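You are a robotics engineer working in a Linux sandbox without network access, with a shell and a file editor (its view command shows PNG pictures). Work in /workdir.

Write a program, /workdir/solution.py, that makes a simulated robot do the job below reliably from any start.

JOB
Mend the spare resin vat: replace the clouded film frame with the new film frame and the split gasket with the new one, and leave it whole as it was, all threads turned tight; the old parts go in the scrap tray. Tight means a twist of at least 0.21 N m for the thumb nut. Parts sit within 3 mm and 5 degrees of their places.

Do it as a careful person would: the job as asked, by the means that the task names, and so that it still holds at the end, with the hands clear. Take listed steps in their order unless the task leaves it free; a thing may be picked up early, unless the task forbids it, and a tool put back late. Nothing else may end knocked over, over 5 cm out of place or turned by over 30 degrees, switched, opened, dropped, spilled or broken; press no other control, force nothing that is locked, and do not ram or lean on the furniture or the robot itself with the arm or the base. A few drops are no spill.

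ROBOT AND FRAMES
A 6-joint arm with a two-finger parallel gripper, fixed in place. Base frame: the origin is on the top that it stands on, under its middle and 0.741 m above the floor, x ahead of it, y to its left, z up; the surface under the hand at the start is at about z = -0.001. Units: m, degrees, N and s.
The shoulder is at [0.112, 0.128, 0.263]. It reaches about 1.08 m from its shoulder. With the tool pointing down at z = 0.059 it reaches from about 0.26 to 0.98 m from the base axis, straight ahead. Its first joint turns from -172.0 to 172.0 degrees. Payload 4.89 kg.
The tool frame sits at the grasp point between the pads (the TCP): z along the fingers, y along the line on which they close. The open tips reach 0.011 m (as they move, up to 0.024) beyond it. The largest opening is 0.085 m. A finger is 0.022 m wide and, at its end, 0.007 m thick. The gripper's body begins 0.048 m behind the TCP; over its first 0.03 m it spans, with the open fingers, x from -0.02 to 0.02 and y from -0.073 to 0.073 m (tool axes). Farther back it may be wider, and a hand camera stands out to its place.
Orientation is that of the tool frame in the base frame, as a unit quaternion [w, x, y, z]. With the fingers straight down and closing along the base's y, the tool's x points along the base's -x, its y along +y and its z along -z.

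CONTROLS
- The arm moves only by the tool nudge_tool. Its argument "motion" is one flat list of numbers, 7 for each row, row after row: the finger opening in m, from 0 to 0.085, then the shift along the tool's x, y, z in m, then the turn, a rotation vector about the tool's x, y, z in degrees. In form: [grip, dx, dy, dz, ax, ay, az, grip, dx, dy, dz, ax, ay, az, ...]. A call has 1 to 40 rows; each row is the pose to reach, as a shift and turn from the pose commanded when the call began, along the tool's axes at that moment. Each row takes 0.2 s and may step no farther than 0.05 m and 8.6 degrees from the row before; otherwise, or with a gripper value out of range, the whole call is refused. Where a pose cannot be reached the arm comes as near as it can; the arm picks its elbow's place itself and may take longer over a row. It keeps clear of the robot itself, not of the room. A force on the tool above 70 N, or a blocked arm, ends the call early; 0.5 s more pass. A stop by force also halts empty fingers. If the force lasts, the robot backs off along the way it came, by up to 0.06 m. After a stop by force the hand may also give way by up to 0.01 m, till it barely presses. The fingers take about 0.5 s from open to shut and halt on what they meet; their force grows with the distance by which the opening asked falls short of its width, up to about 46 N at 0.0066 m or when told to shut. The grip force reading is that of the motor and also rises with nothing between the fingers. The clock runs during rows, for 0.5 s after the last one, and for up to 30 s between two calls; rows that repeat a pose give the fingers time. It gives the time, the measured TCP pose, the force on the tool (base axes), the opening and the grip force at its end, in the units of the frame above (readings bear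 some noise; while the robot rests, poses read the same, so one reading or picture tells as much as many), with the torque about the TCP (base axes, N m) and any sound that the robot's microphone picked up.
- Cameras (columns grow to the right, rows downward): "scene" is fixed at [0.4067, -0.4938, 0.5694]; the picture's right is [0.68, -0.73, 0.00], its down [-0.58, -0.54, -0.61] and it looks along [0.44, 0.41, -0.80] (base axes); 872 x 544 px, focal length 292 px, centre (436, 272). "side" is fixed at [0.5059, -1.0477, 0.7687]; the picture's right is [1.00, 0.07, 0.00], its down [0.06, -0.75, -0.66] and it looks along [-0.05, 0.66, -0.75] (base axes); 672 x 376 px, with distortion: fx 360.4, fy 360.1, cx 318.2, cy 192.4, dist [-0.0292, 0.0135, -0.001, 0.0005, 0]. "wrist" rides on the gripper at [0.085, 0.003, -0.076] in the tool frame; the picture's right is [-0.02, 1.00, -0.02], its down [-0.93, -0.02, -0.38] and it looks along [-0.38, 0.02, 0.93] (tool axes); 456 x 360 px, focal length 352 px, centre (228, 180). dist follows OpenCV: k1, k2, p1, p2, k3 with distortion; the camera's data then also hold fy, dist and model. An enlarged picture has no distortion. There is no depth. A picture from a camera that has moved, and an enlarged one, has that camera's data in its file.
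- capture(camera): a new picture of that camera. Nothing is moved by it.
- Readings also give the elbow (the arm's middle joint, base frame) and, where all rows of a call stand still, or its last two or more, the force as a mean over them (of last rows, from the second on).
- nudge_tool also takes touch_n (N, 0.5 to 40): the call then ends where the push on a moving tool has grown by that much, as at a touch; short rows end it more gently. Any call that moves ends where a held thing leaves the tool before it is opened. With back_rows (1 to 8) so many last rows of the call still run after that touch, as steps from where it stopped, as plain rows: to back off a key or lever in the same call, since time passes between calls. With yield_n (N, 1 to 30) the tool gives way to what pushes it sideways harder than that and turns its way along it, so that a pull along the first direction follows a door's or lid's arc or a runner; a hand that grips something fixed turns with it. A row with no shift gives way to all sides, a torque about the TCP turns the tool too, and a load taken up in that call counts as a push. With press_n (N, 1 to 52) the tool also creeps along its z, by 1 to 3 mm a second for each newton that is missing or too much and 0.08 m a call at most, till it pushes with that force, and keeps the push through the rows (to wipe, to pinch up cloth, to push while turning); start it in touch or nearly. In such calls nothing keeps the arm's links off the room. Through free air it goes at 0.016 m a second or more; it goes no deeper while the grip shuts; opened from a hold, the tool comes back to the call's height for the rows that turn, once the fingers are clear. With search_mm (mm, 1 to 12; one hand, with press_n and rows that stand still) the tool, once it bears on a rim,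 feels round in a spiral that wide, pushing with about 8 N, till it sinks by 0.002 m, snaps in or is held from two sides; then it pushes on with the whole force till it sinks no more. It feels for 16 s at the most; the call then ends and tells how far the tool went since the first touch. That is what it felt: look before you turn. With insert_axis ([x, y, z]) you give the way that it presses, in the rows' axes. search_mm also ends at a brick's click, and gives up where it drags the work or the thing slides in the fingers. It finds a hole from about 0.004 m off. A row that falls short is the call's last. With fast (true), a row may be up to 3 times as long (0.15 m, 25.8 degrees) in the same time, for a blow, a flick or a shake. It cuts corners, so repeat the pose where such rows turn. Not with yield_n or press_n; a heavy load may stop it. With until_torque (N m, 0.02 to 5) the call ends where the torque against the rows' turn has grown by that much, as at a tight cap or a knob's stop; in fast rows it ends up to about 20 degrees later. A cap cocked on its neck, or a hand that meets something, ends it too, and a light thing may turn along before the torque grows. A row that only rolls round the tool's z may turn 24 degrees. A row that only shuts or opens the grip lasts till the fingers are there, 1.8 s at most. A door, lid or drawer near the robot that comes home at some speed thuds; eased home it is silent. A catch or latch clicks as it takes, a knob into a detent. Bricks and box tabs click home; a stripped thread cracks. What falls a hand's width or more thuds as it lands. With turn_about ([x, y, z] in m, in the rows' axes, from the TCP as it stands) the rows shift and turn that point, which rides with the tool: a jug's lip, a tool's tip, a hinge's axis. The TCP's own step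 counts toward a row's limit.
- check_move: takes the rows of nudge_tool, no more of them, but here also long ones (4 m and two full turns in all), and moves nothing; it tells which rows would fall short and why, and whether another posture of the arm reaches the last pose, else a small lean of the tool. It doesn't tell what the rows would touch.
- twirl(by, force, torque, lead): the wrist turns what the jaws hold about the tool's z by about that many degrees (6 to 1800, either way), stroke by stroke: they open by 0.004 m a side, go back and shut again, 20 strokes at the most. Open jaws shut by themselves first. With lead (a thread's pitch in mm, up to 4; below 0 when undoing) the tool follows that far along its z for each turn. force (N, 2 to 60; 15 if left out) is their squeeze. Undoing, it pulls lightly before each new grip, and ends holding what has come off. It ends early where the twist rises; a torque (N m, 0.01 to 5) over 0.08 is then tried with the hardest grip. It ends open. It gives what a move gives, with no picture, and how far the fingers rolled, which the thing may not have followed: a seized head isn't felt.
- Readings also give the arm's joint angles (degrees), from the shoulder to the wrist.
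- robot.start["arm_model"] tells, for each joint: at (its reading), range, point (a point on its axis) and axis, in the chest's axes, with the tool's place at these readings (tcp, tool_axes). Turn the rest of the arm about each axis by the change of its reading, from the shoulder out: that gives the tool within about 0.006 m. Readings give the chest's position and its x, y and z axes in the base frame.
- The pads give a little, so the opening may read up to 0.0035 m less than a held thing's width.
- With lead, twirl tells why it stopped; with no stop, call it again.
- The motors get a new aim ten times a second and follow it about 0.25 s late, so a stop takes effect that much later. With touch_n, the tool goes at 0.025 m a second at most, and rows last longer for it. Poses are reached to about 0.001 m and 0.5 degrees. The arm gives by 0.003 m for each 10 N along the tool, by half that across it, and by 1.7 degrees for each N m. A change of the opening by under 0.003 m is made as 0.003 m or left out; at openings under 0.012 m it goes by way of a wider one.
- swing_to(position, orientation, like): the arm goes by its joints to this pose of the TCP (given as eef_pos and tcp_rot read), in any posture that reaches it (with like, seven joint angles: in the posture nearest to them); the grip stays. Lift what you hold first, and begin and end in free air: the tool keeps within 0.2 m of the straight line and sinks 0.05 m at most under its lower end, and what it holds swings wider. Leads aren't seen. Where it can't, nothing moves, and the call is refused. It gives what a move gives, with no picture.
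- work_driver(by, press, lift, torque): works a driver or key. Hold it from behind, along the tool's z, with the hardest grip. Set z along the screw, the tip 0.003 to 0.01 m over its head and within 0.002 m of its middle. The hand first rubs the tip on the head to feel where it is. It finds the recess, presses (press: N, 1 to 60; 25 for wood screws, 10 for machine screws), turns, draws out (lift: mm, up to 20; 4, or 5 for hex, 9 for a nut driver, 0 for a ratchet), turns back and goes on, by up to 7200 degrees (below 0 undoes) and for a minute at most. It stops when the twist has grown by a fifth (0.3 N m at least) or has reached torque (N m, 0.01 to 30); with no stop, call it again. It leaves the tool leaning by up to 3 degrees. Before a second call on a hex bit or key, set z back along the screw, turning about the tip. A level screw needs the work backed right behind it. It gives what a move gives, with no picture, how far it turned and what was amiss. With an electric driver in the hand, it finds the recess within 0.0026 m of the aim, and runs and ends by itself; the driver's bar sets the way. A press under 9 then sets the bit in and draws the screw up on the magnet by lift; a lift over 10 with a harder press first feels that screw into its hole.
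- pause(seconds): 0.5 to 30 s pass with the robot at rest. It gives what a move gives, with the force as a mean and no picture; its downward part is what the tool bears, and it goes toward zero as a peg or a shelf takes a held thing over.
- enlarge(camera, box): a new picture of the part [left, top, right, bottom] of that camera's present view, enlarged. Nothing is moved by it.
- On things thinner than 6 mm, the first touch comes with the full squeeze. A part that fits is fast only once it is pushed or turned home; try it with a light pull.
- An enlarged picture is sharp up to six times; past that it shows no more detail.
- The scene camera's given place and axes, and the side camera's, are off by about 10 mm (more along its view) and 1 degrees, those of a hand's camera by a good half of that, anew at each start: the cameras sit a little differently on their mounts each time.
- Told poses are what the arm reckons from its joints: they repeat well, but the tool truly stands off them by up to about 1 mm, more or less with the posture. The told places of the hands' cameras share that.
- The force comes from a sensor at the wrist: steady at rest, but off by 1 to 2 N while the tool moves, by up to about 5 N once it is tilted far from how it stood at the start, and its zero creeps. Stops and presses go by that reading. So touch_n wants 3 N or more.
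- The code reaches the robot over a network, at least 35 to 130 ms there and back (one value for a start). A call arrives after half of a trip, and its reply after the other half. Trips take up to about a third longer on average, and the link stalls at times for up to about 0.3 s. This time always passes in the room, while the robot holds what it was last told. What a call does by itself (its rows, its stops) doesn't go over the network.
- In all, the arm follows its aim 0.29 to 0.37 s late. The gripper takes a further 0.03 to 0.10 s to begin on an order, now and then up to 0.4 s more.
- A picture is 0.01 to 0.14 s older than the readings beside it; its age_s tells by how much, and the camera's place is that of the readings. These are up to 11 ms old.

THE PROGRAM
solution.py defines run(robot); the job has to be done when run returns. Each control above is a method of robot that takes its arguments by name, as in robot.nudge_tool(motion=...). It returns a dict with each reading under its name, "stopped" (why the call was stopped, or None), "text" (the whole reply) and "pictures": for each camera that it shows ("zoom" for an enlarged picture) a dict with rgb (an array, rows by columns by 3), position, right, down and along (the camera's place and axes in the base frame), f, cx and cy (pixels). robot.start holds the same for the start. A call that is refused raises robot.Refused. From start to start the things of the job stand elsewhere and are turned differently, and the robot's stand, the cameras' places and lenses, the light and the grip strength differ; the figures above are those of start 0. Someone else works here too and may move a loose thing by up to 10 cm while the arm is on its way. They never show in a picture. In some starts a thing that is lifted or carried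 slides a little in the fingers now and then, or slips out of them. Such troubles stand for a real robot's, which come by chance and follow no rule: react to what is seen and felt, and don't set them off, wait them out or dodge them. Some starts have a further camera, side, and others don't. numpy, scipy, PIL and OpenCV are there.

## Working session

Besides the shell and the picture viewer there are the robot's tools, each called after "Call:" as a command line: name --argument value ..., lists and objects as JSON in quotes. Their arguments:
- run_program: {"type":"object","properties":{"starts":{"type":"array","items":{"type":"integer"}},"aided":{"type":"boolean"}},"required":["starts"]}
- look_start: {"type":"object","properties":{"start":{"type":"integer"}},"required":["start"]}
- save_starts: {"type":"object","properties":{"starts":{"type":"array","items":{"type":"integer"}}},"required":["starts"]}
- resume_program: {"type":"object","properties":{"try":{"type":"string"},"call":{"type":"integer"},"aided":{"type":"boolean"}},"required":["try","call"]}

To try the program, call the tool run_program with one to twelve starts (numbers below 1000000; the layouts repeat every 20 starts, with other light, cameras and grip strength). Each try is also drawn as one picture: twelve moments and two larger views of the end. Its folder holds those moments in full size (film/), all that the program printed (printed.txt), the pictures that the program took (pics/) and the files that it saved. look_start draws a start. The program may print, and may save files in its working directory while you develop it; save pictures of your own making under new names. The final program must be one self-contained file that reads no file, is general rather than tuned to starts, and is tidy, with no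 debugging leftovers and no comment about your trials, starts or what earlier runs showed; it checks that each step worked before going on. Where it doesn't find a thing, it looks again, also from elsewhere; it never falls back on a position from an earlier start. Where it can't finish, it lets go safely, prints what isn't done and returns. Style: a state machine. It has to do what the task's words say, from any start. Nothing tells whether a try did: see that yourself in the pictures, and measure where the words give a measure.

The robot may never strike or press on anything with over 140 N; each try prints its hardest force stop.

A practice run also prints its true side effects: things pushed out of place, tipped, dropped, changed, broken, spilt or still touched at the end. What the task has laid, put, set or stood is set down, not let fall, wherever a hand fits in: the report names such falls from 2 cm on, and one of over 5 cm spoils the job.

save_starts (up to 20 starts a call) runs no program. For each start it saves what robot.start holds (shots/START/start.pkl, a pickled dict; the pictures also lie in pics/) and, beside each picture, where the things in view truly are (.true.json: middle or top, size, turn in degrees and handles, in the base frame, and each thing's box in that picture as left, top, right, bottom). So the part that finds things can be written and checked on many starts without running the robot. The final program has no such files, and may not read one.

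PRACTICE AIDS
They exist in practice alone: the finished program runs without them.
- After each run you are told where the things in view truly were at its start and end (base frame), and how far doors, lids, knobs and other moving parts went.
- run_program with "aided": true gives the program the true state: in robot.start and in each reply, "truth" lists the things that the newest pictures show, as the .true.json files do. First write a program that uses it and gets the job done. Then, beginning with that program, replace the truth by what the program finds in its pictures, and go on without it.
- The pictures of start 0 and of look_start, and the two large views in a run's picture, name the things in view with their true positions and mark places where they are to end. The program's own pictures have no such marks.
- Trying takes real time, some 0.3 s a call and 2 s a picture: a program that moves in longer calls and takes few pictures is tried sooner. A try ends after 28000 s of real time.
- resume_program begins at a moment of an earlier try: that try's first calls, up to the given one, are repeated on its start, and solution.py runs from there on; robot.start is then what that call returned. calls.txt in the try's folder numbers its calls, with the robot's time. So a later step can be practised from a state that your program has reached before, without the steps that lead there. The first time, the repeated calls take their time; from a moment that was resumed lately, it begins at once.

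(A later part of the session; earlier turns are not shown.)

Call:
run_program --starts '[320,321,322,323,324,325,326,327,328,329]'

```text
start 320: the program ran to its end; ended at 577 s after 402 calls; force stops 0; side effects: none; picture: runs/068_start320/film.png
truly, at the start (base frame, m): vat carrier middle [0.406, -0.241, 0.029], turned 2.0 degrees; new film frame middle [0.244, -0.274, 0.011], turned -25.0 degrees; new gasket middle [0.307, -0.137, 0.016], turned -25.0 degrees; vat body middle [0.406, -0.241, 0.031], turned 2.0 degrees; dust cover middle [0.406, -0.242, 0.054], turned 2.0 degrees; thumb nut middle [0.32, -0.244, 0.056], turned 2.0 degrees; thumb nut middle [0.492, -0.238, 0.056], turned -170.0 degrees; clouded film frame middle [0.406, -0.24, 0.02], turned 2.0 degrees; split gasket middle [0.406, -0.24, 0.023], turned 2.0 degrees; scrap tray top [0.705, -0.563, 0.002], turned -48.0 degrees; leaflet middle [0.589, -0.1, 0.123], turned -43.0 degrees
truly, at the end (base frame, m): vat carrier middle [0.562, -0.371, 0.029], turned 27.0 degrees; new film frame middle [0.43, -0.47, 0.011], turned 1.0 degrees; new gasket middle [0.429, -0.32, 0.016], turned 1.0 degrees; vat body middle [0.562, -0.371, 0.031], turned 27.0 degrees; dust cover middle [0.343, 0.25, 0.011], turned 2.0 degrees; thumb nut middle [0.486, -0.411, 0.056], turned 27.0 degrees; thumb nut middle [0.639, -0.332, 0.056], turned -145.0 degrees; clouded film frame middle [0.562, -0.371, 0.02], turned 27.0 degrees; split gasket middle [0.562, -0.371, 0.023], turned 27.0 degrees; scrap tray top [0.705, -0.563, 0.002], turned -48.0 degrees; leaflet middle [0.589, -0.1, 0.123], turned -43.0 degrees; scrap tray middle [0.705, -0.563, 0.013], turned -48.0 degrees
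Stopped: the new frame is stuck under the vat. Not done: stand the vat free, take the first nut off, take the second nut off, take the body off, scrap the split gasket, scrap the clouded frame, fit the new frame, fit the new gasket, fit the body, tighten the first nut, tighten the second nut, put the vat back, fit the cover, check the work.

start 321: the program ran to its end; ended at 441 s after 328 calls; force stops 0; side effects: none; picture: runs/068_start321/film.png
truly, at the start (base frame, m): vat carrier middle [0.358, -0.32, 0.028], turned -46.0 degrees; new film frame middle [0.225, -0.281, 0.008], turned -34.0 degrees; new gasket middle [0.309, -0.157, 0.01], turned -34.0 degrees; vat body middle [0.358, -0.32, 0.031], turned -46.0 degrees; dust cover middle [0.358, -0.32, 0.054], turned -46.0 degrees; thumb nut middle [0.297, -0.258, 0.056], turned -46.0 degrees; thumb nut middle [0.42, -0.383, 0.056], turned -30.0 degrees; clouded film frame middle [0.358, -0.32, 0.019], turned -46.0 degrees; split gasket middle [0.358, -0.32, 0.022], turned -46.0 degrees; scrap tray top [0.697, -0.574, 0.002], turned -38.0 degrees; leaflet middle [0.66, -0.119, 0.136], turned -41.0 degrees; scrap tray middle [0.697, -0.574, 0.013], turned -38.0 degrees
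truly, at the end (base frame, m): vat carrier middle [0.491, -0.411, 0.028], turned -27.0 degrees; new film frame middle [0.225, -0.281, 0.008], turned -34.0 degrees; new gasket middle [0.392, -0.272, 0.01], turned -15.0 degrees; vat body middle [0.491, -0.412, 0.03], turned -27.0 degrees; dust cover middle [0.325, -0.451, 0.01], turned -46.0 degrees; thumb nut middle [0.413, -0.372, 0.055], turned -27.0 degrees; thumb nut middle [0.57, -0.451, 0.056], turned -11.0 degrees; clouded film frame middle [0.491, -0.411, 0.019], turned -27.0 degrees; split gasket middle [0.491, -0.411, 0.021], turned -27.0 degrees; scrap tray top [0.697, -0.574, 0.002], turned -38.0 degrees; leaflet middle [0.66, -0.119, 0.136], turned -41.0 degrees
Stopped: the new gasket is stuck under the vat. Not done: stand the vat free, take the first nut off, take the second nut off, take the body off, scrap the split gasket, scrap the clouded frame, fit the new frame, fit the new gasket, fit the body, tighten the first nut, tighten the second nut, put the vat back, fit the cover, check the work.

start 322: the program ran to its end; ended at 1236 s after 1055 calls; force stops 0; side effects: none; picture: runs/068_start322/film.png
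truly, at the start (base frame, m): vat carrier middle [0.287, 0.6, 0.025], turned -99.0 degrees; new film frame middle [0.339, 0.765, 0.004], turned -111.0 degrees; new gasket middle [0.479, 0.71, 0.004], turned -111.0 degrees; vat body middle [0.287, 0.6, 0.027], turned -99.0 degrees; dust cover middle [0.287, 0.599, 0.051], turned -99.0 degrees; thumb nut middle [0.301, 0.686, 0.054], turned -99.0 degrees; thumb nut middle [0.273, 0.512, 0.052], turned 57.0 degrees; clouded film frame middle [0.287, 0.6, 0.016], turned -99.0 degrees; split gasket middle [0.287, 0.6, 0.019], turned -99.0 degrees; scrap tray top [0.051, 0.353, -0.002], turned -139.0 degrees; scrap tray middle [0.051, 0.353, 0.01], turned -139.0 degrees
truly, at the end (base frame, m): vat carrier middle [0.283, 0.598, 0.024], turned -98.0 degrees; new film frame middle [0.283, 0.598, 0.015], turned -98.0 degrees; new gasket middle [0.283, 0.598, 0.017], turned -98.0 degrees; vat body middle [0.283, 0.599, 0.026], turned -98.0 degrees; dust cover middle [0.284, 0.598, 0.049], turned -98.0 degrees; thumb nut middle [0.295, 0.686, 0.051], turned -144.0 degrees; thumb nut middle [0.271, 0.511, 0.051], turned 130.0 degrees; clouded film frame middle [0.092, 0.306, 0.008], turned -139.0 degrees; split gasket middle [0.011, 0.397, 0.008], turned 41.0 degrees; scrap tray top [0.051, 0.353, -0.002], turned -139.0 degrees; scrap tray middle [0.051, 0.353, 0.01], turned -139.0 degrees
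The vat is mended.

start 323: the program ran to its end; ended at 1204 s after 781 calls; force stops 0; side effects: none; picture: runs/068_start323/film.png
truly, at the start (base frame, m): vat carrier middle [0.518, 0.028, 0.03], turned 10.0 degrees; new film frame middle [0.372, 0.051, 0.009], turned 3.0 degrees; new gasket middle [0.363, 0.201, 0.009], turned 3.0 degrees; vat body middle [0.518, 0.028, 0.032], turned 10.0 degrees; dust cover middle [0.518, 0.028, 0.056], turned 10.0 degrees; thumb nut middle [0.428, 0.013, 0.06], turned 167.0 degrees; thumb nut middle [0.608, 0.044, 0.059], turned -29.0 degrees; clouded film frame middle [0.518, 0.028, 0.02], turned 10.0 degrees; split gasket middle [0.518, 0.028, 0.023], turned 10.0 degrees; scrap tray top [0.879, 0.179, 0.002], turned 4.0 degrees; leaflet middle [0.431, 0.396, 0.138], turned -2.0 degrees
truly, at the end (base frame, m): vat carrier middle [0.517, 0.028, 0.029], turned 10.0 degrees; new film frame middle [0.517, 0.029, 0.019], turned 10.0 degrees; new gasket middle [0.516, 0.028, 0.022], turned 9.0 degrees; vat body middle [0.518, 0.029, 0.031], turned 10.0 degrees; dust cover middle [0.518, 0.028, 0.055], turned 10.0 degrees; thumb nut middle [0.427, 0.013, 0.057], turned 2.0 degrees; thumb nut middle [0.606, 0.044, 0.057], turned -162.0 degrees; clouded film frame middle [0.875, 0.242, 0.012], turned 4.0 degrees; split gasket middle [0.884, 0.116, 0.012], turned 4.0 degrees; scrap tray top [0.88, 0.179, 0.002], turned 4.0 degrees; scrap tray middle [0.88, 0.179, 0.012], turned 4.0 degrees
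The vat is mended.

start 324: the program ran to its end; ended at 498 s after 359 calls; force stops 0; side effects: none; picture: runs/068_start324/film.png
truly, at the start (base frame, m): vat carrier middle [0.189, -0.613, 0.02], turned -34.0 degrees; new film frame middle [0.065, -0.463, 0.002], turned -66.0 degrees; new gasket middle [0.202, -0.402, 0.001], turned -66.0 degrees; vat body middle [0.189, -0.613, 0.023], turned -34.0 degrees; dust cover middle [0.19, -0.613, 0.046], turned -34.0 degrees; thumb nut middle [0.116, -0.564, 0.048], turned -132.0 degrees; thumb nut middle [0.263, -0.663, 0.049], turned 47.0 degrees; clouded film frame middle [0.189, -0.613, 0.011], turned -34.0 degrees; split gasket middle [0.189, -0.613, 0.014], turned -34.0 degrees; scrap tray top [0.201, -0.878, -0.006], turned -92.0 degrees; scrap tray middle [0.201, -0.878, 0.006], turned -92.0 degrees
truly, at the end (base frame, m): vat carrier middle [0.246, -0.644, 0.02], turned 5.0 degrees; new film frame middle [0.056, -0.599, 0.002], turned -31.0 degrees; new gasket middle [0.202, -0.402, 0.001], turned -66.0 degrees; vat body middle [0.246, -0.644, 0.023], turned 5.0 degrees; dust cover middle [0.446, -0.264, 0.003], turned -34.0 degrees; thumb nut middle [0.158, -0.652, 0.048], turned -93.0 degrees; thumb nut middle [0.335, -0.637, 0.049], turned 86.0 degrees; clouded film frame middle [0.247, -0.645, 0.011], turned 5.0 degrees; split gasket middle [0.247, -0.645, 0.014], turned 5.0 degrees; scrap tray top [0.201, -0.878, -0.006], turned -92.0 degrees; scrap tray middle [0.201, -0.878, 0.006], turned -92.0 degrees
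Stopped: the new frame is stuck under the vat. Not done: stand the vat free, take the first nut off, take the second nut off, take the body off, scrap the split gasket, scrap the clouded frame, fit the new frame, fit the new gasket, fit the body, tighten the first nut, tighten the second nut, put the vat back, fit the cover, check the work.

start 325: the program ran to its end; ended at 1246 s after 796 calls; force stops 0; side effects: none; picture: runs/068_start325/film.png
truly, at the start (base frame, m): vat carrier middle [0.501, -0.125, 0.024], turned -9.0 degrees; new film frame middle [0.344, -0.032, 0.004], turned -7.0 degrees; new gasket middle [0.363, 0.117, 0.004], turned -7.0 degrees; vat body middle [0.501, -0.125, 0.026], turned -9.0 degrees; dust cover middle [0.502, -0.125, 0.049], turned -9.0 degrees; thumb nut middle [0.416, -0.111, 0.053], turned -43.0 degrees; thumb nut middle [0.587, -0.138, 0.05], turned -9.0 degrees; clouded film frame middle [0.501, -0.125, 0.015], turned -9.0 degrees; split gasket middle [0.501, -0.125, 0.018], turned -9.0 degrees; scrap tray top [0.863, -0.032, -0.003], turned 4.0 degrees
truly, at the end (base frame, m): vat carrier middle [0.499, -0.122, 0.023], turned -10.0 degrees; new film frame middle [0.499, -0.121, 0.014], turned -10.0 degrees; new gasket middle [0.498, -0.122, 0.017], turned -10.0 degrees; vat body middle [0.499, -0.122, 0.025], turned -10.0 degrees; dust cover middle [0.499, -0.121, 0.048], turned -10.0 degrees; thumb nut middle [0.413, -0.107, 0.05], turned 78.0 degrees; thumb nut middle [0.585, -0.136, 0.05], turned 89.0 degrees; clouded film frame middle [0.86, 0.029, 0.008], turned 4.0 degrees; split gasket middle [0.867, -0.09, 0.008], turned 4.0 degrees; scrap tray top [0.863, -0.032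, -0.003], turned 4.0 degrees; scrap tray middle [0.863, -0.032, 0.009], turned 4.0 degrees
The vat is mended.

start 326: the program ran to its end; ended at 1081 s after 770 calls; force stops 0; side effects: none; picture: runs/068_start326/film.png
truly, at the start (base frame, m): vat carrier middle [0.633, 0.363, 0.023], turned -137.0 degrees; new film frame middle [0.853, 0.51, 0.003], turned -170.0 degrees; new gasket middle [0.878, 0.362, 0.003], turned -170.0 degrees; vat body middle [0.633, 0.363, 0.025], turned -137.0 degrees; dust cover middle [0.633, 0.363, 0.048], turned -137.0 degrees; thumb nut middle [0.698, 0.424, 0.05], turned -137.0 degrees; thumb nut middle [0.569, 0.301, 0.05], turned -5.0 degrees; clouded film frame middle [0.633, 0.363, 0.013], turned -137.0 degrees; split gasket middle [0.633, 0.363, 0.016], turned -137.0 degrees; scrap tray top [0.252, 0.314, -0.004], turned 177.0 degrees; scrap tray middle [0.252, 0.314, 0.007], turned 177.0 degrees
truly, at the end (base frame, m): vat carrier middle [0.633, 0.362, 0.023], turned -137.0 degrees; new film frame middle [0.634, 0.361, 0.013], turned -137.0 degrees; new gasket middle [0.634, 0.362, 0.016], turned -137.0 degrees; vat body middle [0.633, 0.361, 0.025], turned -137.0 degrees; dust cover middle [0.633, 0.362, 0.048], turned -137.0 degrees; thumb nut middle [0.698, 0.422, 0.05], turned -111.0 degrees; thumb nut middle [0.568, 0.301, 0.05], turned 40.0 degrees; clouded film frame middle [0.255, 0.374, 0.007], turned -3.0 degrees; split gasket middle [0.247, 0.251, 0.007], turned -3.0 degrees; scrap tray top [0.252, 0.314, -0.004], turned 177.0 degrees; scrap tray middle [0.252, 0.314, 0.007], turned 177.0 degrees
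The vat is mended.

start 327: the program ran to its end; ended at 550 s after 402 calls; force stops 0; side effects: none; picture: runs/068_start327/film.png
truly, at the start (base frame, m): vat carrier middle [0.343, -0.841, 0.034], turned 43.0 degrees; new film frame middle [0.292, -0.821, 0.009], turned 89.0 degrees; new gasket middle [0.112, -0.826, 0.008], turned 90.0 degrees; vat body middle [0.344, -0.84, 0.038], turned 43.0 degrees; dust cover middle [0.342, -0.84, 0.061], turned 43.0 degrees; thumb nut middle [0.278, -0.9, 0.061], turned -114.0 degrees; thumb nut middle [0.404, -0.781, 0.065], turned 47.0 degrees; clouded film frame middle [0.345, -0.841, 0.028], turned 43.0 degrees; split gasket middle [0.344, -0.841, 0.03], turned 43.0 degrees; scrap tray top [0.236, -0.434, 0.002], turned -104.0 degrees
truly, at the end (base frame, m): vat carrier middle [0.141, -0.654, 0.031], turned 1.0 degrees; new film frame middle [0.117, -0.626, 0.009], turned 32.0 degrees; new gasket middle [0.112, -0.826, 0.008], turned 90.0 degrees; vat body middle [0.142, -0.653, 0.038], turned 1.0 degrees; dust cover middle [0.356, -0.218, 0.01], turned 4.0 degrees; thumb nut middle [0.054, -0.654, 0.062], turned -149.0 degrees; thumb nut middle [0.227, -0.65, 0.063], turned 103.0 degrees; clouded film frame middle [0.142, -0.655, 0.027], turned 1.0 degrees; split gasket middle [0.142, -0.654, 0.03], turned 1.0 degrees; scrap tray top [0.239, -0.412, 0.002], turned -106.0 degrees
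Stopped: the new frame is not to be seen. Not done: stand the vat free, take the first nut off, take the second nut off, take the body off, scrap the split gasket, scrap the clouded frame, fit the new frame, fit the new gasket, fit the body, tighten the first nut, tighten the second nut, put the vat back, fit the cover, check the work.

start 328: the program ran to its end; ended at 1177 s after 805 calls; force stops 0; side effects: none; picture: runs/068_start328/film.png
truly, at the start (base frame, m): vat carrier middle [0.283, -0.506, 0.022], turned -48.0 degrees; new film frame middle [0.216, -0.326, 0.001], turned -44.0 degrees; new gasket middle [0.32, -0.218, 0.001], turned -44.0 degrees; vat body middle [0.283, -0.506, 0.024], turned -48.0 degrees; dust cover middle [0.283, -0.507, 0.047], turned -48.0 degrees; thumb nut middle [0.224, -0.443, 0.05], turned 112.0 degrees; thumb nut middle [0.342, -0.571, 0.048], turned -48.0 degrees; clouded film frame middle [0.283, -0.506, 0.013], turned -48.0 degrees; split gasket middle [0.283, -0.506, 0.016], turned -48.0 degrees; scrap tray top [0.574, -0.627, -0.005], turned -32.0 degrees
truly, at the end (base frame, m): vat carrier middle [0.282, -0.505, 0.02], turned -48.0 degrees; new film frame middle [0.283, -0.505, 0.011], turned -48.0 degrees; new gasket middle [0.283, -0.504, 0.014], turned -48.0 degrees; vat body middle [0.283, -0.504, 0.022], turned -48.0 degrees; dust cover middle [0.283, -0.504, 0.045], turned -48.0 degrees; thumb nut middle [0.224, -0.44, 0.047], turned 106.0 degrees; thumb nut middle [0.34, -0.569, 0.047], turned -75.0 degrees; clouded film frame middle [0.607, -0.576, 0.005], turned -32.0 degrees; split gasket middle [0.544, -0.679, 0.005], turned -32.0 degrees; scrap tray top [0.574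, -0.627, -0.005], turned -32.0 degrees; scrap tray middle [0.574, -0.627, 0.005], turned -32.0 degrees
The vat is mended.

start 329: the program ran to its end; ended at 1253 s after 800 calls; force stops 0; side effects: none; picture: runs/068_start329/film.png
truly, at the start (base frame, m): vat carrier middle [0.768, 0.007, 0.023], turned 154.0 degrees; new film frame middle [0.884, -0.065, 0.003], turned 162.0 degrees; new gasket middle [0.856, -0.204, 0.003], turned 172.0 degrees; vat body middle [0.768, 0.007, 0.025], turned 154.0 degrees; dust cover middle [0.767, 0.007, 0.048], turned 154.0 degrees; thumb nut middle [0.845, -0.031, 0.05], turned -60.0 degrees; thumb nut middle [0.689, 0.045, 0.05], turned 75.0 degrees; clouded film frame middle [0.768, 0.007, 0.014], turned 154.0 degrees; split gasket middle [0.768, 0.007, 0.017], turned 154.0 degrees; scrap tray top [0.397, -0.065, -0.004], turned -98.0 degrees; scrap tray middle [0.397, -0.065, 0.007], turned -98.0 degrees
truly, at the end (base frame, m): vat carrier middle [0.767, 0.008, 0.022], turned 153.0 degrees; new film frame middle [0.767, 0.008, 0.013], turned 153.0 degrees; new gasket middle [0.767, 0.008, 0.016], turned 153.0 degrees; vat body middle [0.767, 0.008, 0.024], turned 153.0 degrees; dust cover middle [0.767, 0.009, 0.047], turned 153.0 degrees; thumb nut middle [0.844, -0.031, 0.049], turned -53.0 degrees; thumb nut middle [0.689, 0.047, 0.049], turned 172.0 degrees; clouded film frame middle [0.456, -0.074, 0.006], turned 82.0 degrees; split gasket middle [0.336, -0.059, 0.006], turned 82.0 degrees; scrap tray top [0.397, -0.066, -0.004], turned -98.0 degrees; scrap tray middle [0.397, -0.066, 0.007], turned -98.0 degrees; leaflet middle [0.489, -0.38, 0.128], turned -164.0 degrees
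The vat is mended.
```

Call:
run_program --starts '[330,331,332,333,334,335,336,337,338,339]'

```text
start 330: the program ran to its end; ended at 1075 s after 705 calls; force stops 0; side effects: none; picture: runs/069_start330/film.png
truly, at the start (base frame, m): vat carrier middle [0.589, 0.155, 0.028], turned 39.0 degrees; new film frame middle [0.348, 0.106, 0.008], turned 25.0 degrees; new gasket middle [0.285, 0.242, 0.008], turned 25.0 degrees; vat body middle [0.589, 0.155, 0.03], turned 39.0 degrees; dust cover middle [0.589, 0.155, 0.054], turned 39.0 degrees; thumb nut middle [0.52, 0.099, 0.056], turned 39.0 degrees; thumb nut middle [0.659, 0.211, 0.056], turned -10.0 degrees; clouded film frame middle [0.589, 0.155, 0.019], turned 39.0 degrees; split gasket middle [0.589, 0.155, 0.022], turned 39.0 degrees; scrap tray top [0.841, 0.317, 0.002], turned 11.0 degrees
truly, at the end (base frame, m): vat carrier middle [0.587, 0.156, 0.028], turned 38.0 degrees; new film frame middle [0.588, 0.156, 0.019], turned 38.0 degrees; new gasket middle [0.587, 0.156, 0.022], turned 38.0 degrees; vat body middle [0.587, 0.156, 0.03], turned 38.0 degrees; dust cover middle [0.588, 0.156, 0.054], turned 39.0 degrees; thumb nut middle [0.517, 0.1, 0.056], turned 41.0 degrees; thumb nut middle [0.657, 0.211, 0.056], turned -27.0 degrees; clouded film frame middle [0.831, 0.378, 0.012], turned 11.0 degrees; split gasket middle [0.852, 0.259, 0.012], turned -169.0 degrees; scrap tray top [0.842, 0.317, 0.002], turned 11.0 degrees; scrap tray middle [0.842, 0.317, 0.012], turned 11.0 degrees
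The vat is mended.

start 331: the program ran to its end; ended at 1248 s after 830 calls; force stops 0; side effects: none; picture: runs/069_start331/film.png
truly, at the start (base frame, m): vat carrier middle [0.324, 0.08, 0.039], turned -28.0 degrees; new film frame middle [0.312, 0.129, 0.01], turned 10.0 degrees; new gasket middle [0.287, 0.276, 0.01], turned 9.0 degrees; vat body middle [0.324, 0.08, 0.043], turned -27.0 degrees; dust cover middle [0.325, 0.081, 0.067], turned -28.0 degrees; thumb nut middle [0.242, 0.125, 0.066], turned 35.0 degrees; thumb nut middle [0.404, 0.039, 0.072], turned -28.0 degrees; clouded film frame middle [0.324, 0.079, 0.031], turned -27.0 degrees; split gasket middle [0.324, 0.079, 0.034], turned -27.0 degrees; scrap tray top [0.817, 0.278, 0.003], turned -5.0 degrees; leaflet middle [0.43, 0.535, 0.141], turned 10.0 degrees
truly, at the end (base frame, m): vat carrier middle [0.326, 0.079, 0.03], turned -28.0 degrees; new film frame middle [0.327, 0.079, 0.021], turned -28.0 degrees; new gasket middle [0.327, 0.079, 0.024], turned -28.0 degrees; vat body middle [0.327, 0.079, 0.032], turned -28.0 degrees; dust cover middle [0.326, 0.08, 0.057], turned -28.0 degrees; thumb nut middle [0.245, 0.122, 0.059], turned 68.0 degrees; thumb nut middle [0.408, 0.037, 0.059], turned -3.0 degrees; clouded film frame middle [0.824, 0.343, 0.014], turned -5.0 degrees; split gasket middle [0.812, 0.215, 0.014], turned -5.0 degrees; scrap tray top [0.817, 0.278, 0.003], turned -5.0 degrees; scrap tray middle [0.817, 0.278, 0.014], turned -5.0 degrees
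The vat is mended.

start 332: the program ran to its end; ended at 1306 s after 886 calls; force stops 0; side effects: none; picture: runs/069_start332/film.png
truly, at the start (base frame, m): vat carrier middle [0.183, 0.399, 0.035], turned 60.0 degrees; new film frame middle [0.129, 0.284, 0.015], turned 64.0 degrees; new gasket middle [-0.006, 0.352, 0.011], turned 60.0 degrees; vat body middle [0.182, 0.4, 0.038], turned 60.0 degrees; dust cover middle [0.18, 0.402, 0.061], turned 60.0 degrees; thumb nut middle [0.135, 0.322, 0.065], turned 24.0 degrees; thumb nut middle [0.226, 0.478, 0.064], turned -63.0 degrees; clouded film frame middle [0.183, 0.399, 0.026], turned 60.0 degrees; split gasket middle [0.182, 0.399, 0.029], turned 60.0 degrees; scrap tray top [0.449, 0.762, 0.004], turned 37.0 degrees; leaflet middle [0.083, 0.824, 0.128], turned 59.0 degrees
truly, at the end (base frame, m): vat carrier middle [0.172, 0.412, 0.031], turned 61.0 degrees; new film frame middle [0.171, 0.412, 0.021], turned 60.0 degrees; new gasket middle [0.171, 0.411, 0.024], turned 61.0 degrees; vat body middle [0.172, 0.412, 0.033], turned 61.0 degrees; dust cover middle [0.172, 0.411, 0.057], turned 61.0 degrees; thumb nut middle [0.127, 0.333, 0.059], turned -99.0 degrees; thumb nut middle [0.216, 0.491, 0.059], turned 151.0 degrees; clouded film frame middle [0.487, 0.714, 0.015], turned 37.0 degrees; split gasket middle [0.41, 0.814, 0.015], turned 37.0 degrees; scrap tray top [0.449, 0.763, 0.004], turned 37.0 degrees; scrap tray middle [0.449, 0.763, 0.016], turned 37.0 degrees
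The vat is mended.

start 333: the program ran to its end; ended at 1129 s after 708 calls; force stops 0; side effects: none; picture: runs/069_start333/film.png
truly, at the start (base frame, m): vat carrier middle [0.16, -0.665, 0.029], turned 119.0 degrees; new film frame middle [0.239, -0.873, 0.009], turned 99.0 degrees; new gasket middle [0.091, -0.895, 0.009], turned 99.0 degrees; vat body middle [0.16, -0.665, 0.031], turned 119.0 degrees; dust cover middle [0.16, -0.665, 0.054], turned 119.0 degrees; thumb nut middle [0.204, -0.742, 0.057], turned 108.0 degrees; thumb nut middle [0.117, -0.587, 0.057], turned 155.0 degrees; clouded film frame middle [0.16, -0.665, 0.02], turned 119.0 degrees; split gasket middle [0.16, -0.665, 0.022], turned 119.0 degrees; scrap tray top [0.182, -0.282, 0.003], turned 99.0 degrees
truly, at the end (base frame, m): vat carrier middle [0.16, -0.665, 0.029], turned 118.0 degrees; new film frame middle [0.16, -0.665, 0.02], turned 118.0 degrees; new gasket middle [0.16, -0.664, 0.022], turned 118.0 degrees; vat body middle [0.16, -0.665, 0.031], turned 118.0 degrees; dust cover middle [0.16, -0.665, 0.054], turned 119.0 degrees; thumb nut middle [0.202, -0.743, 0.056], turned -88.0 degrees; thumb nut middle [0.118, -0.587, 0.056], turned -45.0 degrees; clouded film frame middle [0.121, -0.291, 0.013], turned 99.0 degrees; split gasket middle [0.243, -0.273, 0.013], turned 99.0 degrees; scrap tray top [0.182, -0.282, 0.003], turned 99.0 degrees; scrap tray middle [0.182, -0.282, 0.013], turned 99.0 degrees
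The vat is mended.

start 334: the program ran to its end; ended at 749 s after 505 calls; force stops 0; side effects: none; picture: runs/069_start334/film.png
truly, at the start (base frame, m): vat carrier middle [0.63, 0.144, 0.027], turned 168.0 degrees; new film frame middle [0.918, 0.033, 0.008], turned 170.0 degrees; new gasket middle [0.891, -0.115, 0.008], turned 170.0 degrees; vat body middle [0.63, 0.144, 0.029], turned 168.0 degrees; dust cover middle [0.63, 0.144, 0.053], turned 168.0 degrees; thumb nut middle [0.716, 0.126, 0.054], turned 168.0 degrees; thumb nut middle [0.544, 0.161, 0.055], turned 3.0 degrees; clouded film frame middle [0.63, 0.144, 0.018], turned 168.0 degrees; split gasket middle [0.63, 0.144, 0.021], turned 168.0 degrees; scrap tray top [0.311, 0.107, 0.002], turned 168.0 degrees; leaflet middle [0.606, -0.259, 0.139], turned 168.0 degrees
truly, at the end (base frame, m): vat carrier middle [0.629, 0.143, 0.027], turned 168.0 degrees; new film frame middle [0.918, 0.033, 0.008], turned 170.0 degrees; new gasket middle [0.891, -0.115, 0.008], turned 170.0 degrees; vat body middle [0.603, 0.041, 0.019], turned 169.0 degrees; dust cover middle [0.833, 0.17, 0.01], turned 168.0 degrees; thumb nut middle [0.738, -0.01, 0.006], turned 51.0 degrees; thumb nut middle [0.758, 0.045, 0.006], turned -101.0 degrees; clouded film frame middle [0.628, 0.144, 0.018], turned 168.0 degrees; split gasket middle [0.297, 0.045, 0.012], turned 168.0 degrees; scrap tray top [0.306, 0.106, 0.002], turned 168.0 degrees; scrap tray middle [0.306, 0.106, 0.013], turned 168.0 degrees; leaflet middle [0.606, -0.259, 0.139], turned 168.0 degrees
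Stopped: the fingers met something on their way to the clouded frame. Not done: scrap the clouded frame, fit the new frame, fit the new gasket, fit the body, tighten the first nut, tighten the second nut, put the vat back, fit the cover, check the work.

start 335: the program ran to its end; ended at 1267 s after 819 calls; force stops 0; side effects: none; picture: runs/069_start335/film.png
truly, at the start (base frame, m): vat carrier middle [0.359, -0.758, 0.037], turned 94.0 degrees; new film frame middle [0.3, -0.806, 0.008], turned 99.0 degrees; new gasket middle [0.152, -0.83, 0.008], turned 99.0 degrees; vat body middle [0.359, -0.759, 0.041], turned 94.0 degrees; dust cover middle [0.359, -0.757, 0.066], turned 94.0 degrees; thumb nut middle [0.366, -0.851, 0.076], turned 24.0 degrees; thumb nut middle [0.353, -0.661, 0.06], turned -178.0 degrees; clouded film frame middle [0.359, -0.76, 0.028], turned 94.0 degrees; split gasket middle [0.359, -0.759, 0.031], turned 94.0 degrees; scrap tray top [0.262, -0.444, 0.001], turned -56.0 degrees; scrap tray middle [0.262, -0.444, 0.012], turned -56.0 degrees
truly, at the end (base frame, m): vat carrier middle [0.36, -0.757, 0.029], turned 92.0 degrees; new film frame middle [0.359, -0.758, 0.019], turned 92.0 degrees; new gasket middle [0.36, -0.758, 0.022], turned 93.0 degrees; vat body middle [0.359, -0.758, 0.032], turned 92.0 degrees; dust cover middle [0.358, -0.757, 0.057], turned 92.0 degrees; thumb nut middle [0.364, -0.853, 0.059], turned -48.0 degrees; thumb nut middle [0.356, -0.662, 0.059], turned 165.0 degrees; clouded film frame middle [0.205, -0.482, 0.012], turned -56.0 degrees; split gasket middle [0.316, -0.408, 0.012], turned 124.0 degrees; scrap tray top [0.261, -0.444, 0.001], turned -56.0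 degrees; scrap tray middle [0.261, -0.444, 0.012], turned -56.0 degrees; leaflet middle [-0.08, -0.565, 0.128], turned 97.0 degrees
The vat is mended.

start 336: the program ran to its end; ended at 1179 s after 908 calls; force stops 0; side effects: none; picture: runs/069_start336/film.png
truly, at the start (base frame, m): vat carrier middle [0.11, 0.731, 0.031], turned -121.0 degrees; new film frame middle [0.263, 0.953, 0.01], turned -133.0 degrees; new gasket middle [0.372, 0.85, 0.01], turned -133.0 degrees; vat body middle [0.11, 0.731, 0.034], turned -121.0 degrees; dust cover middle [0.11, 0.731, 0.059], turned -121.0 degrees; thumb nut middle [0.16, 0.812, 0.062], turned -142.0 degrees; thumb nut middle [0.061, 0.649, 0.061], turned -121.0 degrees; clouded film frame middle [0.11, 0.731, 0.021], turned -121.0 degrees; split gasket middle [0.11, 0.731, 0.024], turned -121.0 degrees; scrap tray top [0.002, 0.372, 0.003], turned -127.0 degrees; scrap tray middle [0.002, 0.372, 0.014], turned -127.0 degrees; leaflet middle [0.435, 0.549, 0.133], turned -121.0 degrees
truly, at the end (base frame, m): vat carrier middle [0.111, 0.73, 0.031], turned -122.0 degrees; new film frame middle [0.112, 0.73, 0.021], turned 58.0 degrees; new gasket middle [0.111, 0.729, 0.024], turned -122.0 degrees; vat body middle [0.111, 0.729, 0.033], turned -122.0 degrees; dust cover middle [0.112, 0.729, 0.059], turned -122.0 degrees; thumb nut middle [0.161, 0.811, 0.061], turned -106.0 degrees; thumb nut middle [0.061, 0.649, 0.061], turned 42.0 degrees; clouded film frame middle [0.056, 0.332, 0.014], turned -127.0 degrees; split gasket middle [-0.049, 0.411, 0.014], turned -127.0 degrees; scrap tray top [0.002, 0.372, 0.003], turned -127.0 degrees; scrap tray middle [0.002, 0.372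, 0.014], turned -127.0 degrees
The vat is mended.

start 337: the program ran to its end; ended at 1148 s after 696 calls; force stops 0; side effects: none; picture: runs/069_start337/film.png
truly, at the start (base frame, m): vat carrier middle [0.621, 0.143, 0.022], turned -159.0 degrees; new film frame middle [0.894, 0.155, 0.002], turned -173.0 degrees; new gasket middle [0.914, 0.007, 0.002], turned -173.0 degrees; vat body middle [0.621, 0.143, 0.025], turned -159.0 degrees; dust cover middle [0.621, 0.143, 0.049], turned -159.0 degrees; thumb nut middle [0.707, 0.176, 0.053], turned 116.0 degrees; thumb nut middle [0.534, 0.11, 0.053], turned 126.0 degrees; clouded film frame middle [0.621, 0.143, 0.013], turned -159.0 degrees; split gasket middle [0.621, 0.143, 0.016], turned -159.0 degrees; scrap tray top [0.299, 0.159, -0.005], turned 169.0 degrees; scrap tray middle [0.299, 0.159, 0.006], turned 169.0 degrees
truly, at the end (base frame, m): vat carrier middle [0.621, 0.143, 0.022], turned -159.0 degrees; new film frame middle [0.622, 0.143, 0.013], turned -159.0 degrees; new gasket middle [0.621, 0.143, 0.016], turned -160.0 degrees; vat body middle [0.621, 0.143, 0.024], turned -159.0 degrees; dust cover middle [0.621, 0.142, 0.049], turned -159.0 degrees; thumb nut middle [0.708, 0.176, 0.051], turned 102.0 degrees; thumb nut middle [0.534, 0.11, 0.051], turned 117.0 degrees; clouded film frame middle [0.311, 0.221, 0.006], turned 169.0 degrees; split gasket middle [0.288, 0.095, 0.006], turned -11.0 degrees; scrap tray top [0.299, 0.159, -0.005], turned 169.0 degrees; scrap tray middle [0.299, 0.159, 0.006], turned 169.0 degrees; leaflet middle [0.45, -0.172, 0.12], turned 167.0 degrees
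The vat is mended.

start 338: the program ran to its end; ended at 1183 s after 852 calls; force stops 0; side effects: none; picture: runs/069_start338/film.png
truly, at the start (base frame, m): vat carrier middle [0.119, -0.628, 0.027], turned 120.0 degrees; new film frame middle [0.157, -0.901, 0.008], turned 98.0 degrees; new gasket middle [0.009, -0.924, 0.008], turned 98.0 degrees; vat body middle [0.119, -0.628, 0.03], turned 120.0 degrees; dust cover middle [0.119, -0.628, 0.052], turned 120.0 degrees; thumb nut middle [0.162, -0.703, 0.054], turned 120.0 degrees; thumb nut middle [0.075, -0.553, 0.054], turned 120.0 degrees; clouded film frame middle [0.119, -0.628, 0.018], turned 120.0 degrees; split gasket middle [0.119, -0.628, 0.021], turned 120.0 degrees; scrap tray top [0.126, -0.298, 0.002], turned 83.0 degrees; leaflet middle [-0.179, -0.524, 0.122], turned 83.0 degrees; scrap tray middle [0.126, -0.298, 0.012], turned 83.0 degrees
truly, at the end (base frame, m): vat carrier middle [0.118, -0.627, 0.027], turned 120.0 degrees; new film frame middle [0.118, -0.627, 0.018], turned 120.0 degrees; new gasket middle [0.118, -0.628, 0.021], turned 119.0 degrees; vat body middle [0.117, -0.627, 0.03], turned 120.0 degrees; dust cover middle [0.117, -0.626, 0.052], turned 120.0 degrees; thumb nut middle [0.161, -0.703, 0.054], turned -164.0 degrees; thumb nut middle [0.075, -0.552, 0.054], turned 72.0 degrees; clouded film frame middle [0.184, -0.306, 0.012], turned -97.0 degrees; split gasket middle [0.065, -0.291, 0.012], turned 83.0 degrees; scrap tray top [0.126, -0.299, 0.002], turned 83.0 degrees; scrap tray middle [0.126, -0.299, 0.012], turned 83.0 degrees
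The vat is mended.

start 339: the program ran to its end; ended at 1033 s after 688 calls; force stops 0; side effects: none; picture: runs/069_start339/film.png
truly, at the start (base frame, m): vat carrier middle [0.395, -0.533, 0.028], turned 103.0 degrees; new film frame middle [0.443, -0.802, 0.008], turned 91.0 degrees; new gasket middle [0.293, -0.805, 0.008], turned 91.0 degrees; vat body middle [0.395, -0.533, 0.03], turned 103.0 degrees; dust cover middle [0.395, -0.533, 0.054], turned 103.0 degrees; thumb nut middle [0.416, -0.621, 0.057], turned 175.0 degrees; thumb nut middle [0.373, -0.444, 0.057], turned 30.0 degrees; clouded film frame middle [0.395, -0.533, 0.018], turned 103.0 degrees; split gasket middle [0.395, -0.533, 0.021], turned 103.0 degrees; scrap tray top [0.244, -0.228, 0.001], turned 101.0 degrees; scrap tray middle [0.244, -0.228, 0.011], turned 101.0 degrees
truly, at the end (base frame, m): vat carrier middle [0.394, -0.532, 0.028], turned 103.0 degrees; new film frame middle [0.395, -0.532, 0.018], turned 103.0 degrees; new gasket middle [0.395, -0.532, 0.021], turned 103.0 degrees; vat body middle [0.394, -0.532, 0.03], turned 103.0 degrees; dust cover middle [0.393, -0.532, 0.054], turned 103.0 degrees; thumb nut middle [0.415, -0.62, 0.056], turned -25.0 degrees; thumb nut middle [0.373, -0.443, 0.056], turned -135.0 degrees; clouded film frame middle [0.232, -0.166, 0.011], turned 11.0 degrees; split gasket middle [0.256, -0.29, 0.011], turned 11.0 degrees; scrap tray top [0.244, -0.228, 0.001], turned 101.0 degrees; scrap tray middle [0.244, -0.228, 0.011], turned 101.0 degrees
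The vat is mended.
```

```bash
cd /workdir && ls && ls runs/069_start334 | head && cat runs/069_start334/printed.txt | tail -20 && tail -60 runs/069_start334/calls.txt | cut -c1-200
```

```text
build.py
dev.py
devsrc
ed.py
lf
lg
lib0.py
mc.py
mont.py
pics
py
rel
runs
shots
solution.py
src
src_028
src_029
src_033
src_034
src_041
src_047
src_049
src_062
src_067
src_068
start0
tmp
tq.py
calls.txt
film
film.png
pics
printed.txt
solution.py
Stopped: the fingers met something on their way to the clouded frame. Not done: scrap the clouded frame, fit the new frame, fit the new gasket, fit the body, tighten the first nut, tighten the second nut, put the vat back, fit the cover, check the work.
446 671.3 s check_move
447 676.4 s nudge_tool
448 677.8 s nudge_tool
449 677.9 s capture
450 679.1 s check_move
451 679.3 s check_move
452 679.5 s check_move
453 682.8 s nudge_tool
454 683.9 s nudge_tool
455 685.0 s pause
456 686.2 s nudge_tool
457 687.4 s nudge_tool
458 688.5 s nudge_tool
459 689.6 s nudge_tool
460 689.8 s check_move
461 693.3 s nudge_tool
462 693.5 s capture
463 693.7 s check_move
464 697.0 s nudge_tool
465 697.1 s capture
466 697.5 s check_move
467 700.9 s nudge_tool
468 701.0 s capture
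469 701.2 s check_move
470 706.3 s nudge_tool
471 707.6 s nudge_tool
472 707.8 s capture
473 709.0 s check_move
474 709.2 s check_move
475 709.4 s check_move
476 712.7 s nudge_tool
477 713.8 s nudge_tool
478 715.0 s pause
479 716.2 s nudge_tool
480 717.3 s nudge_tool
481 718.4 s nudge_tool
482 719.5 s nudge_tool
483 719.7 s check_move
484 723.0 s nudge_tool
485 723.2 s capture
486 723.4 s check_move
487 726.7 s nudge_tool
488 726.8 s capture
489 727.2 s check_move
490 730.5 s nudge_tool
491 730.7 s capture
492 730.9 s check_move
493 736.0 s nudge_tool
494 737.4 s nudge_tool
495 737.5 s capture
496 738.7 s check_move
497 738.9 s check_move
498 739.1 s check_move
499 742.4 s nudge_tool
500 743.5 s nudge_tool
501 744.6 s pause
502 745.8 s nudge_tool
503 746.9 s nudge_tool
504 748.0 s nudge_tool
505 749.2 s nudge_tool
```

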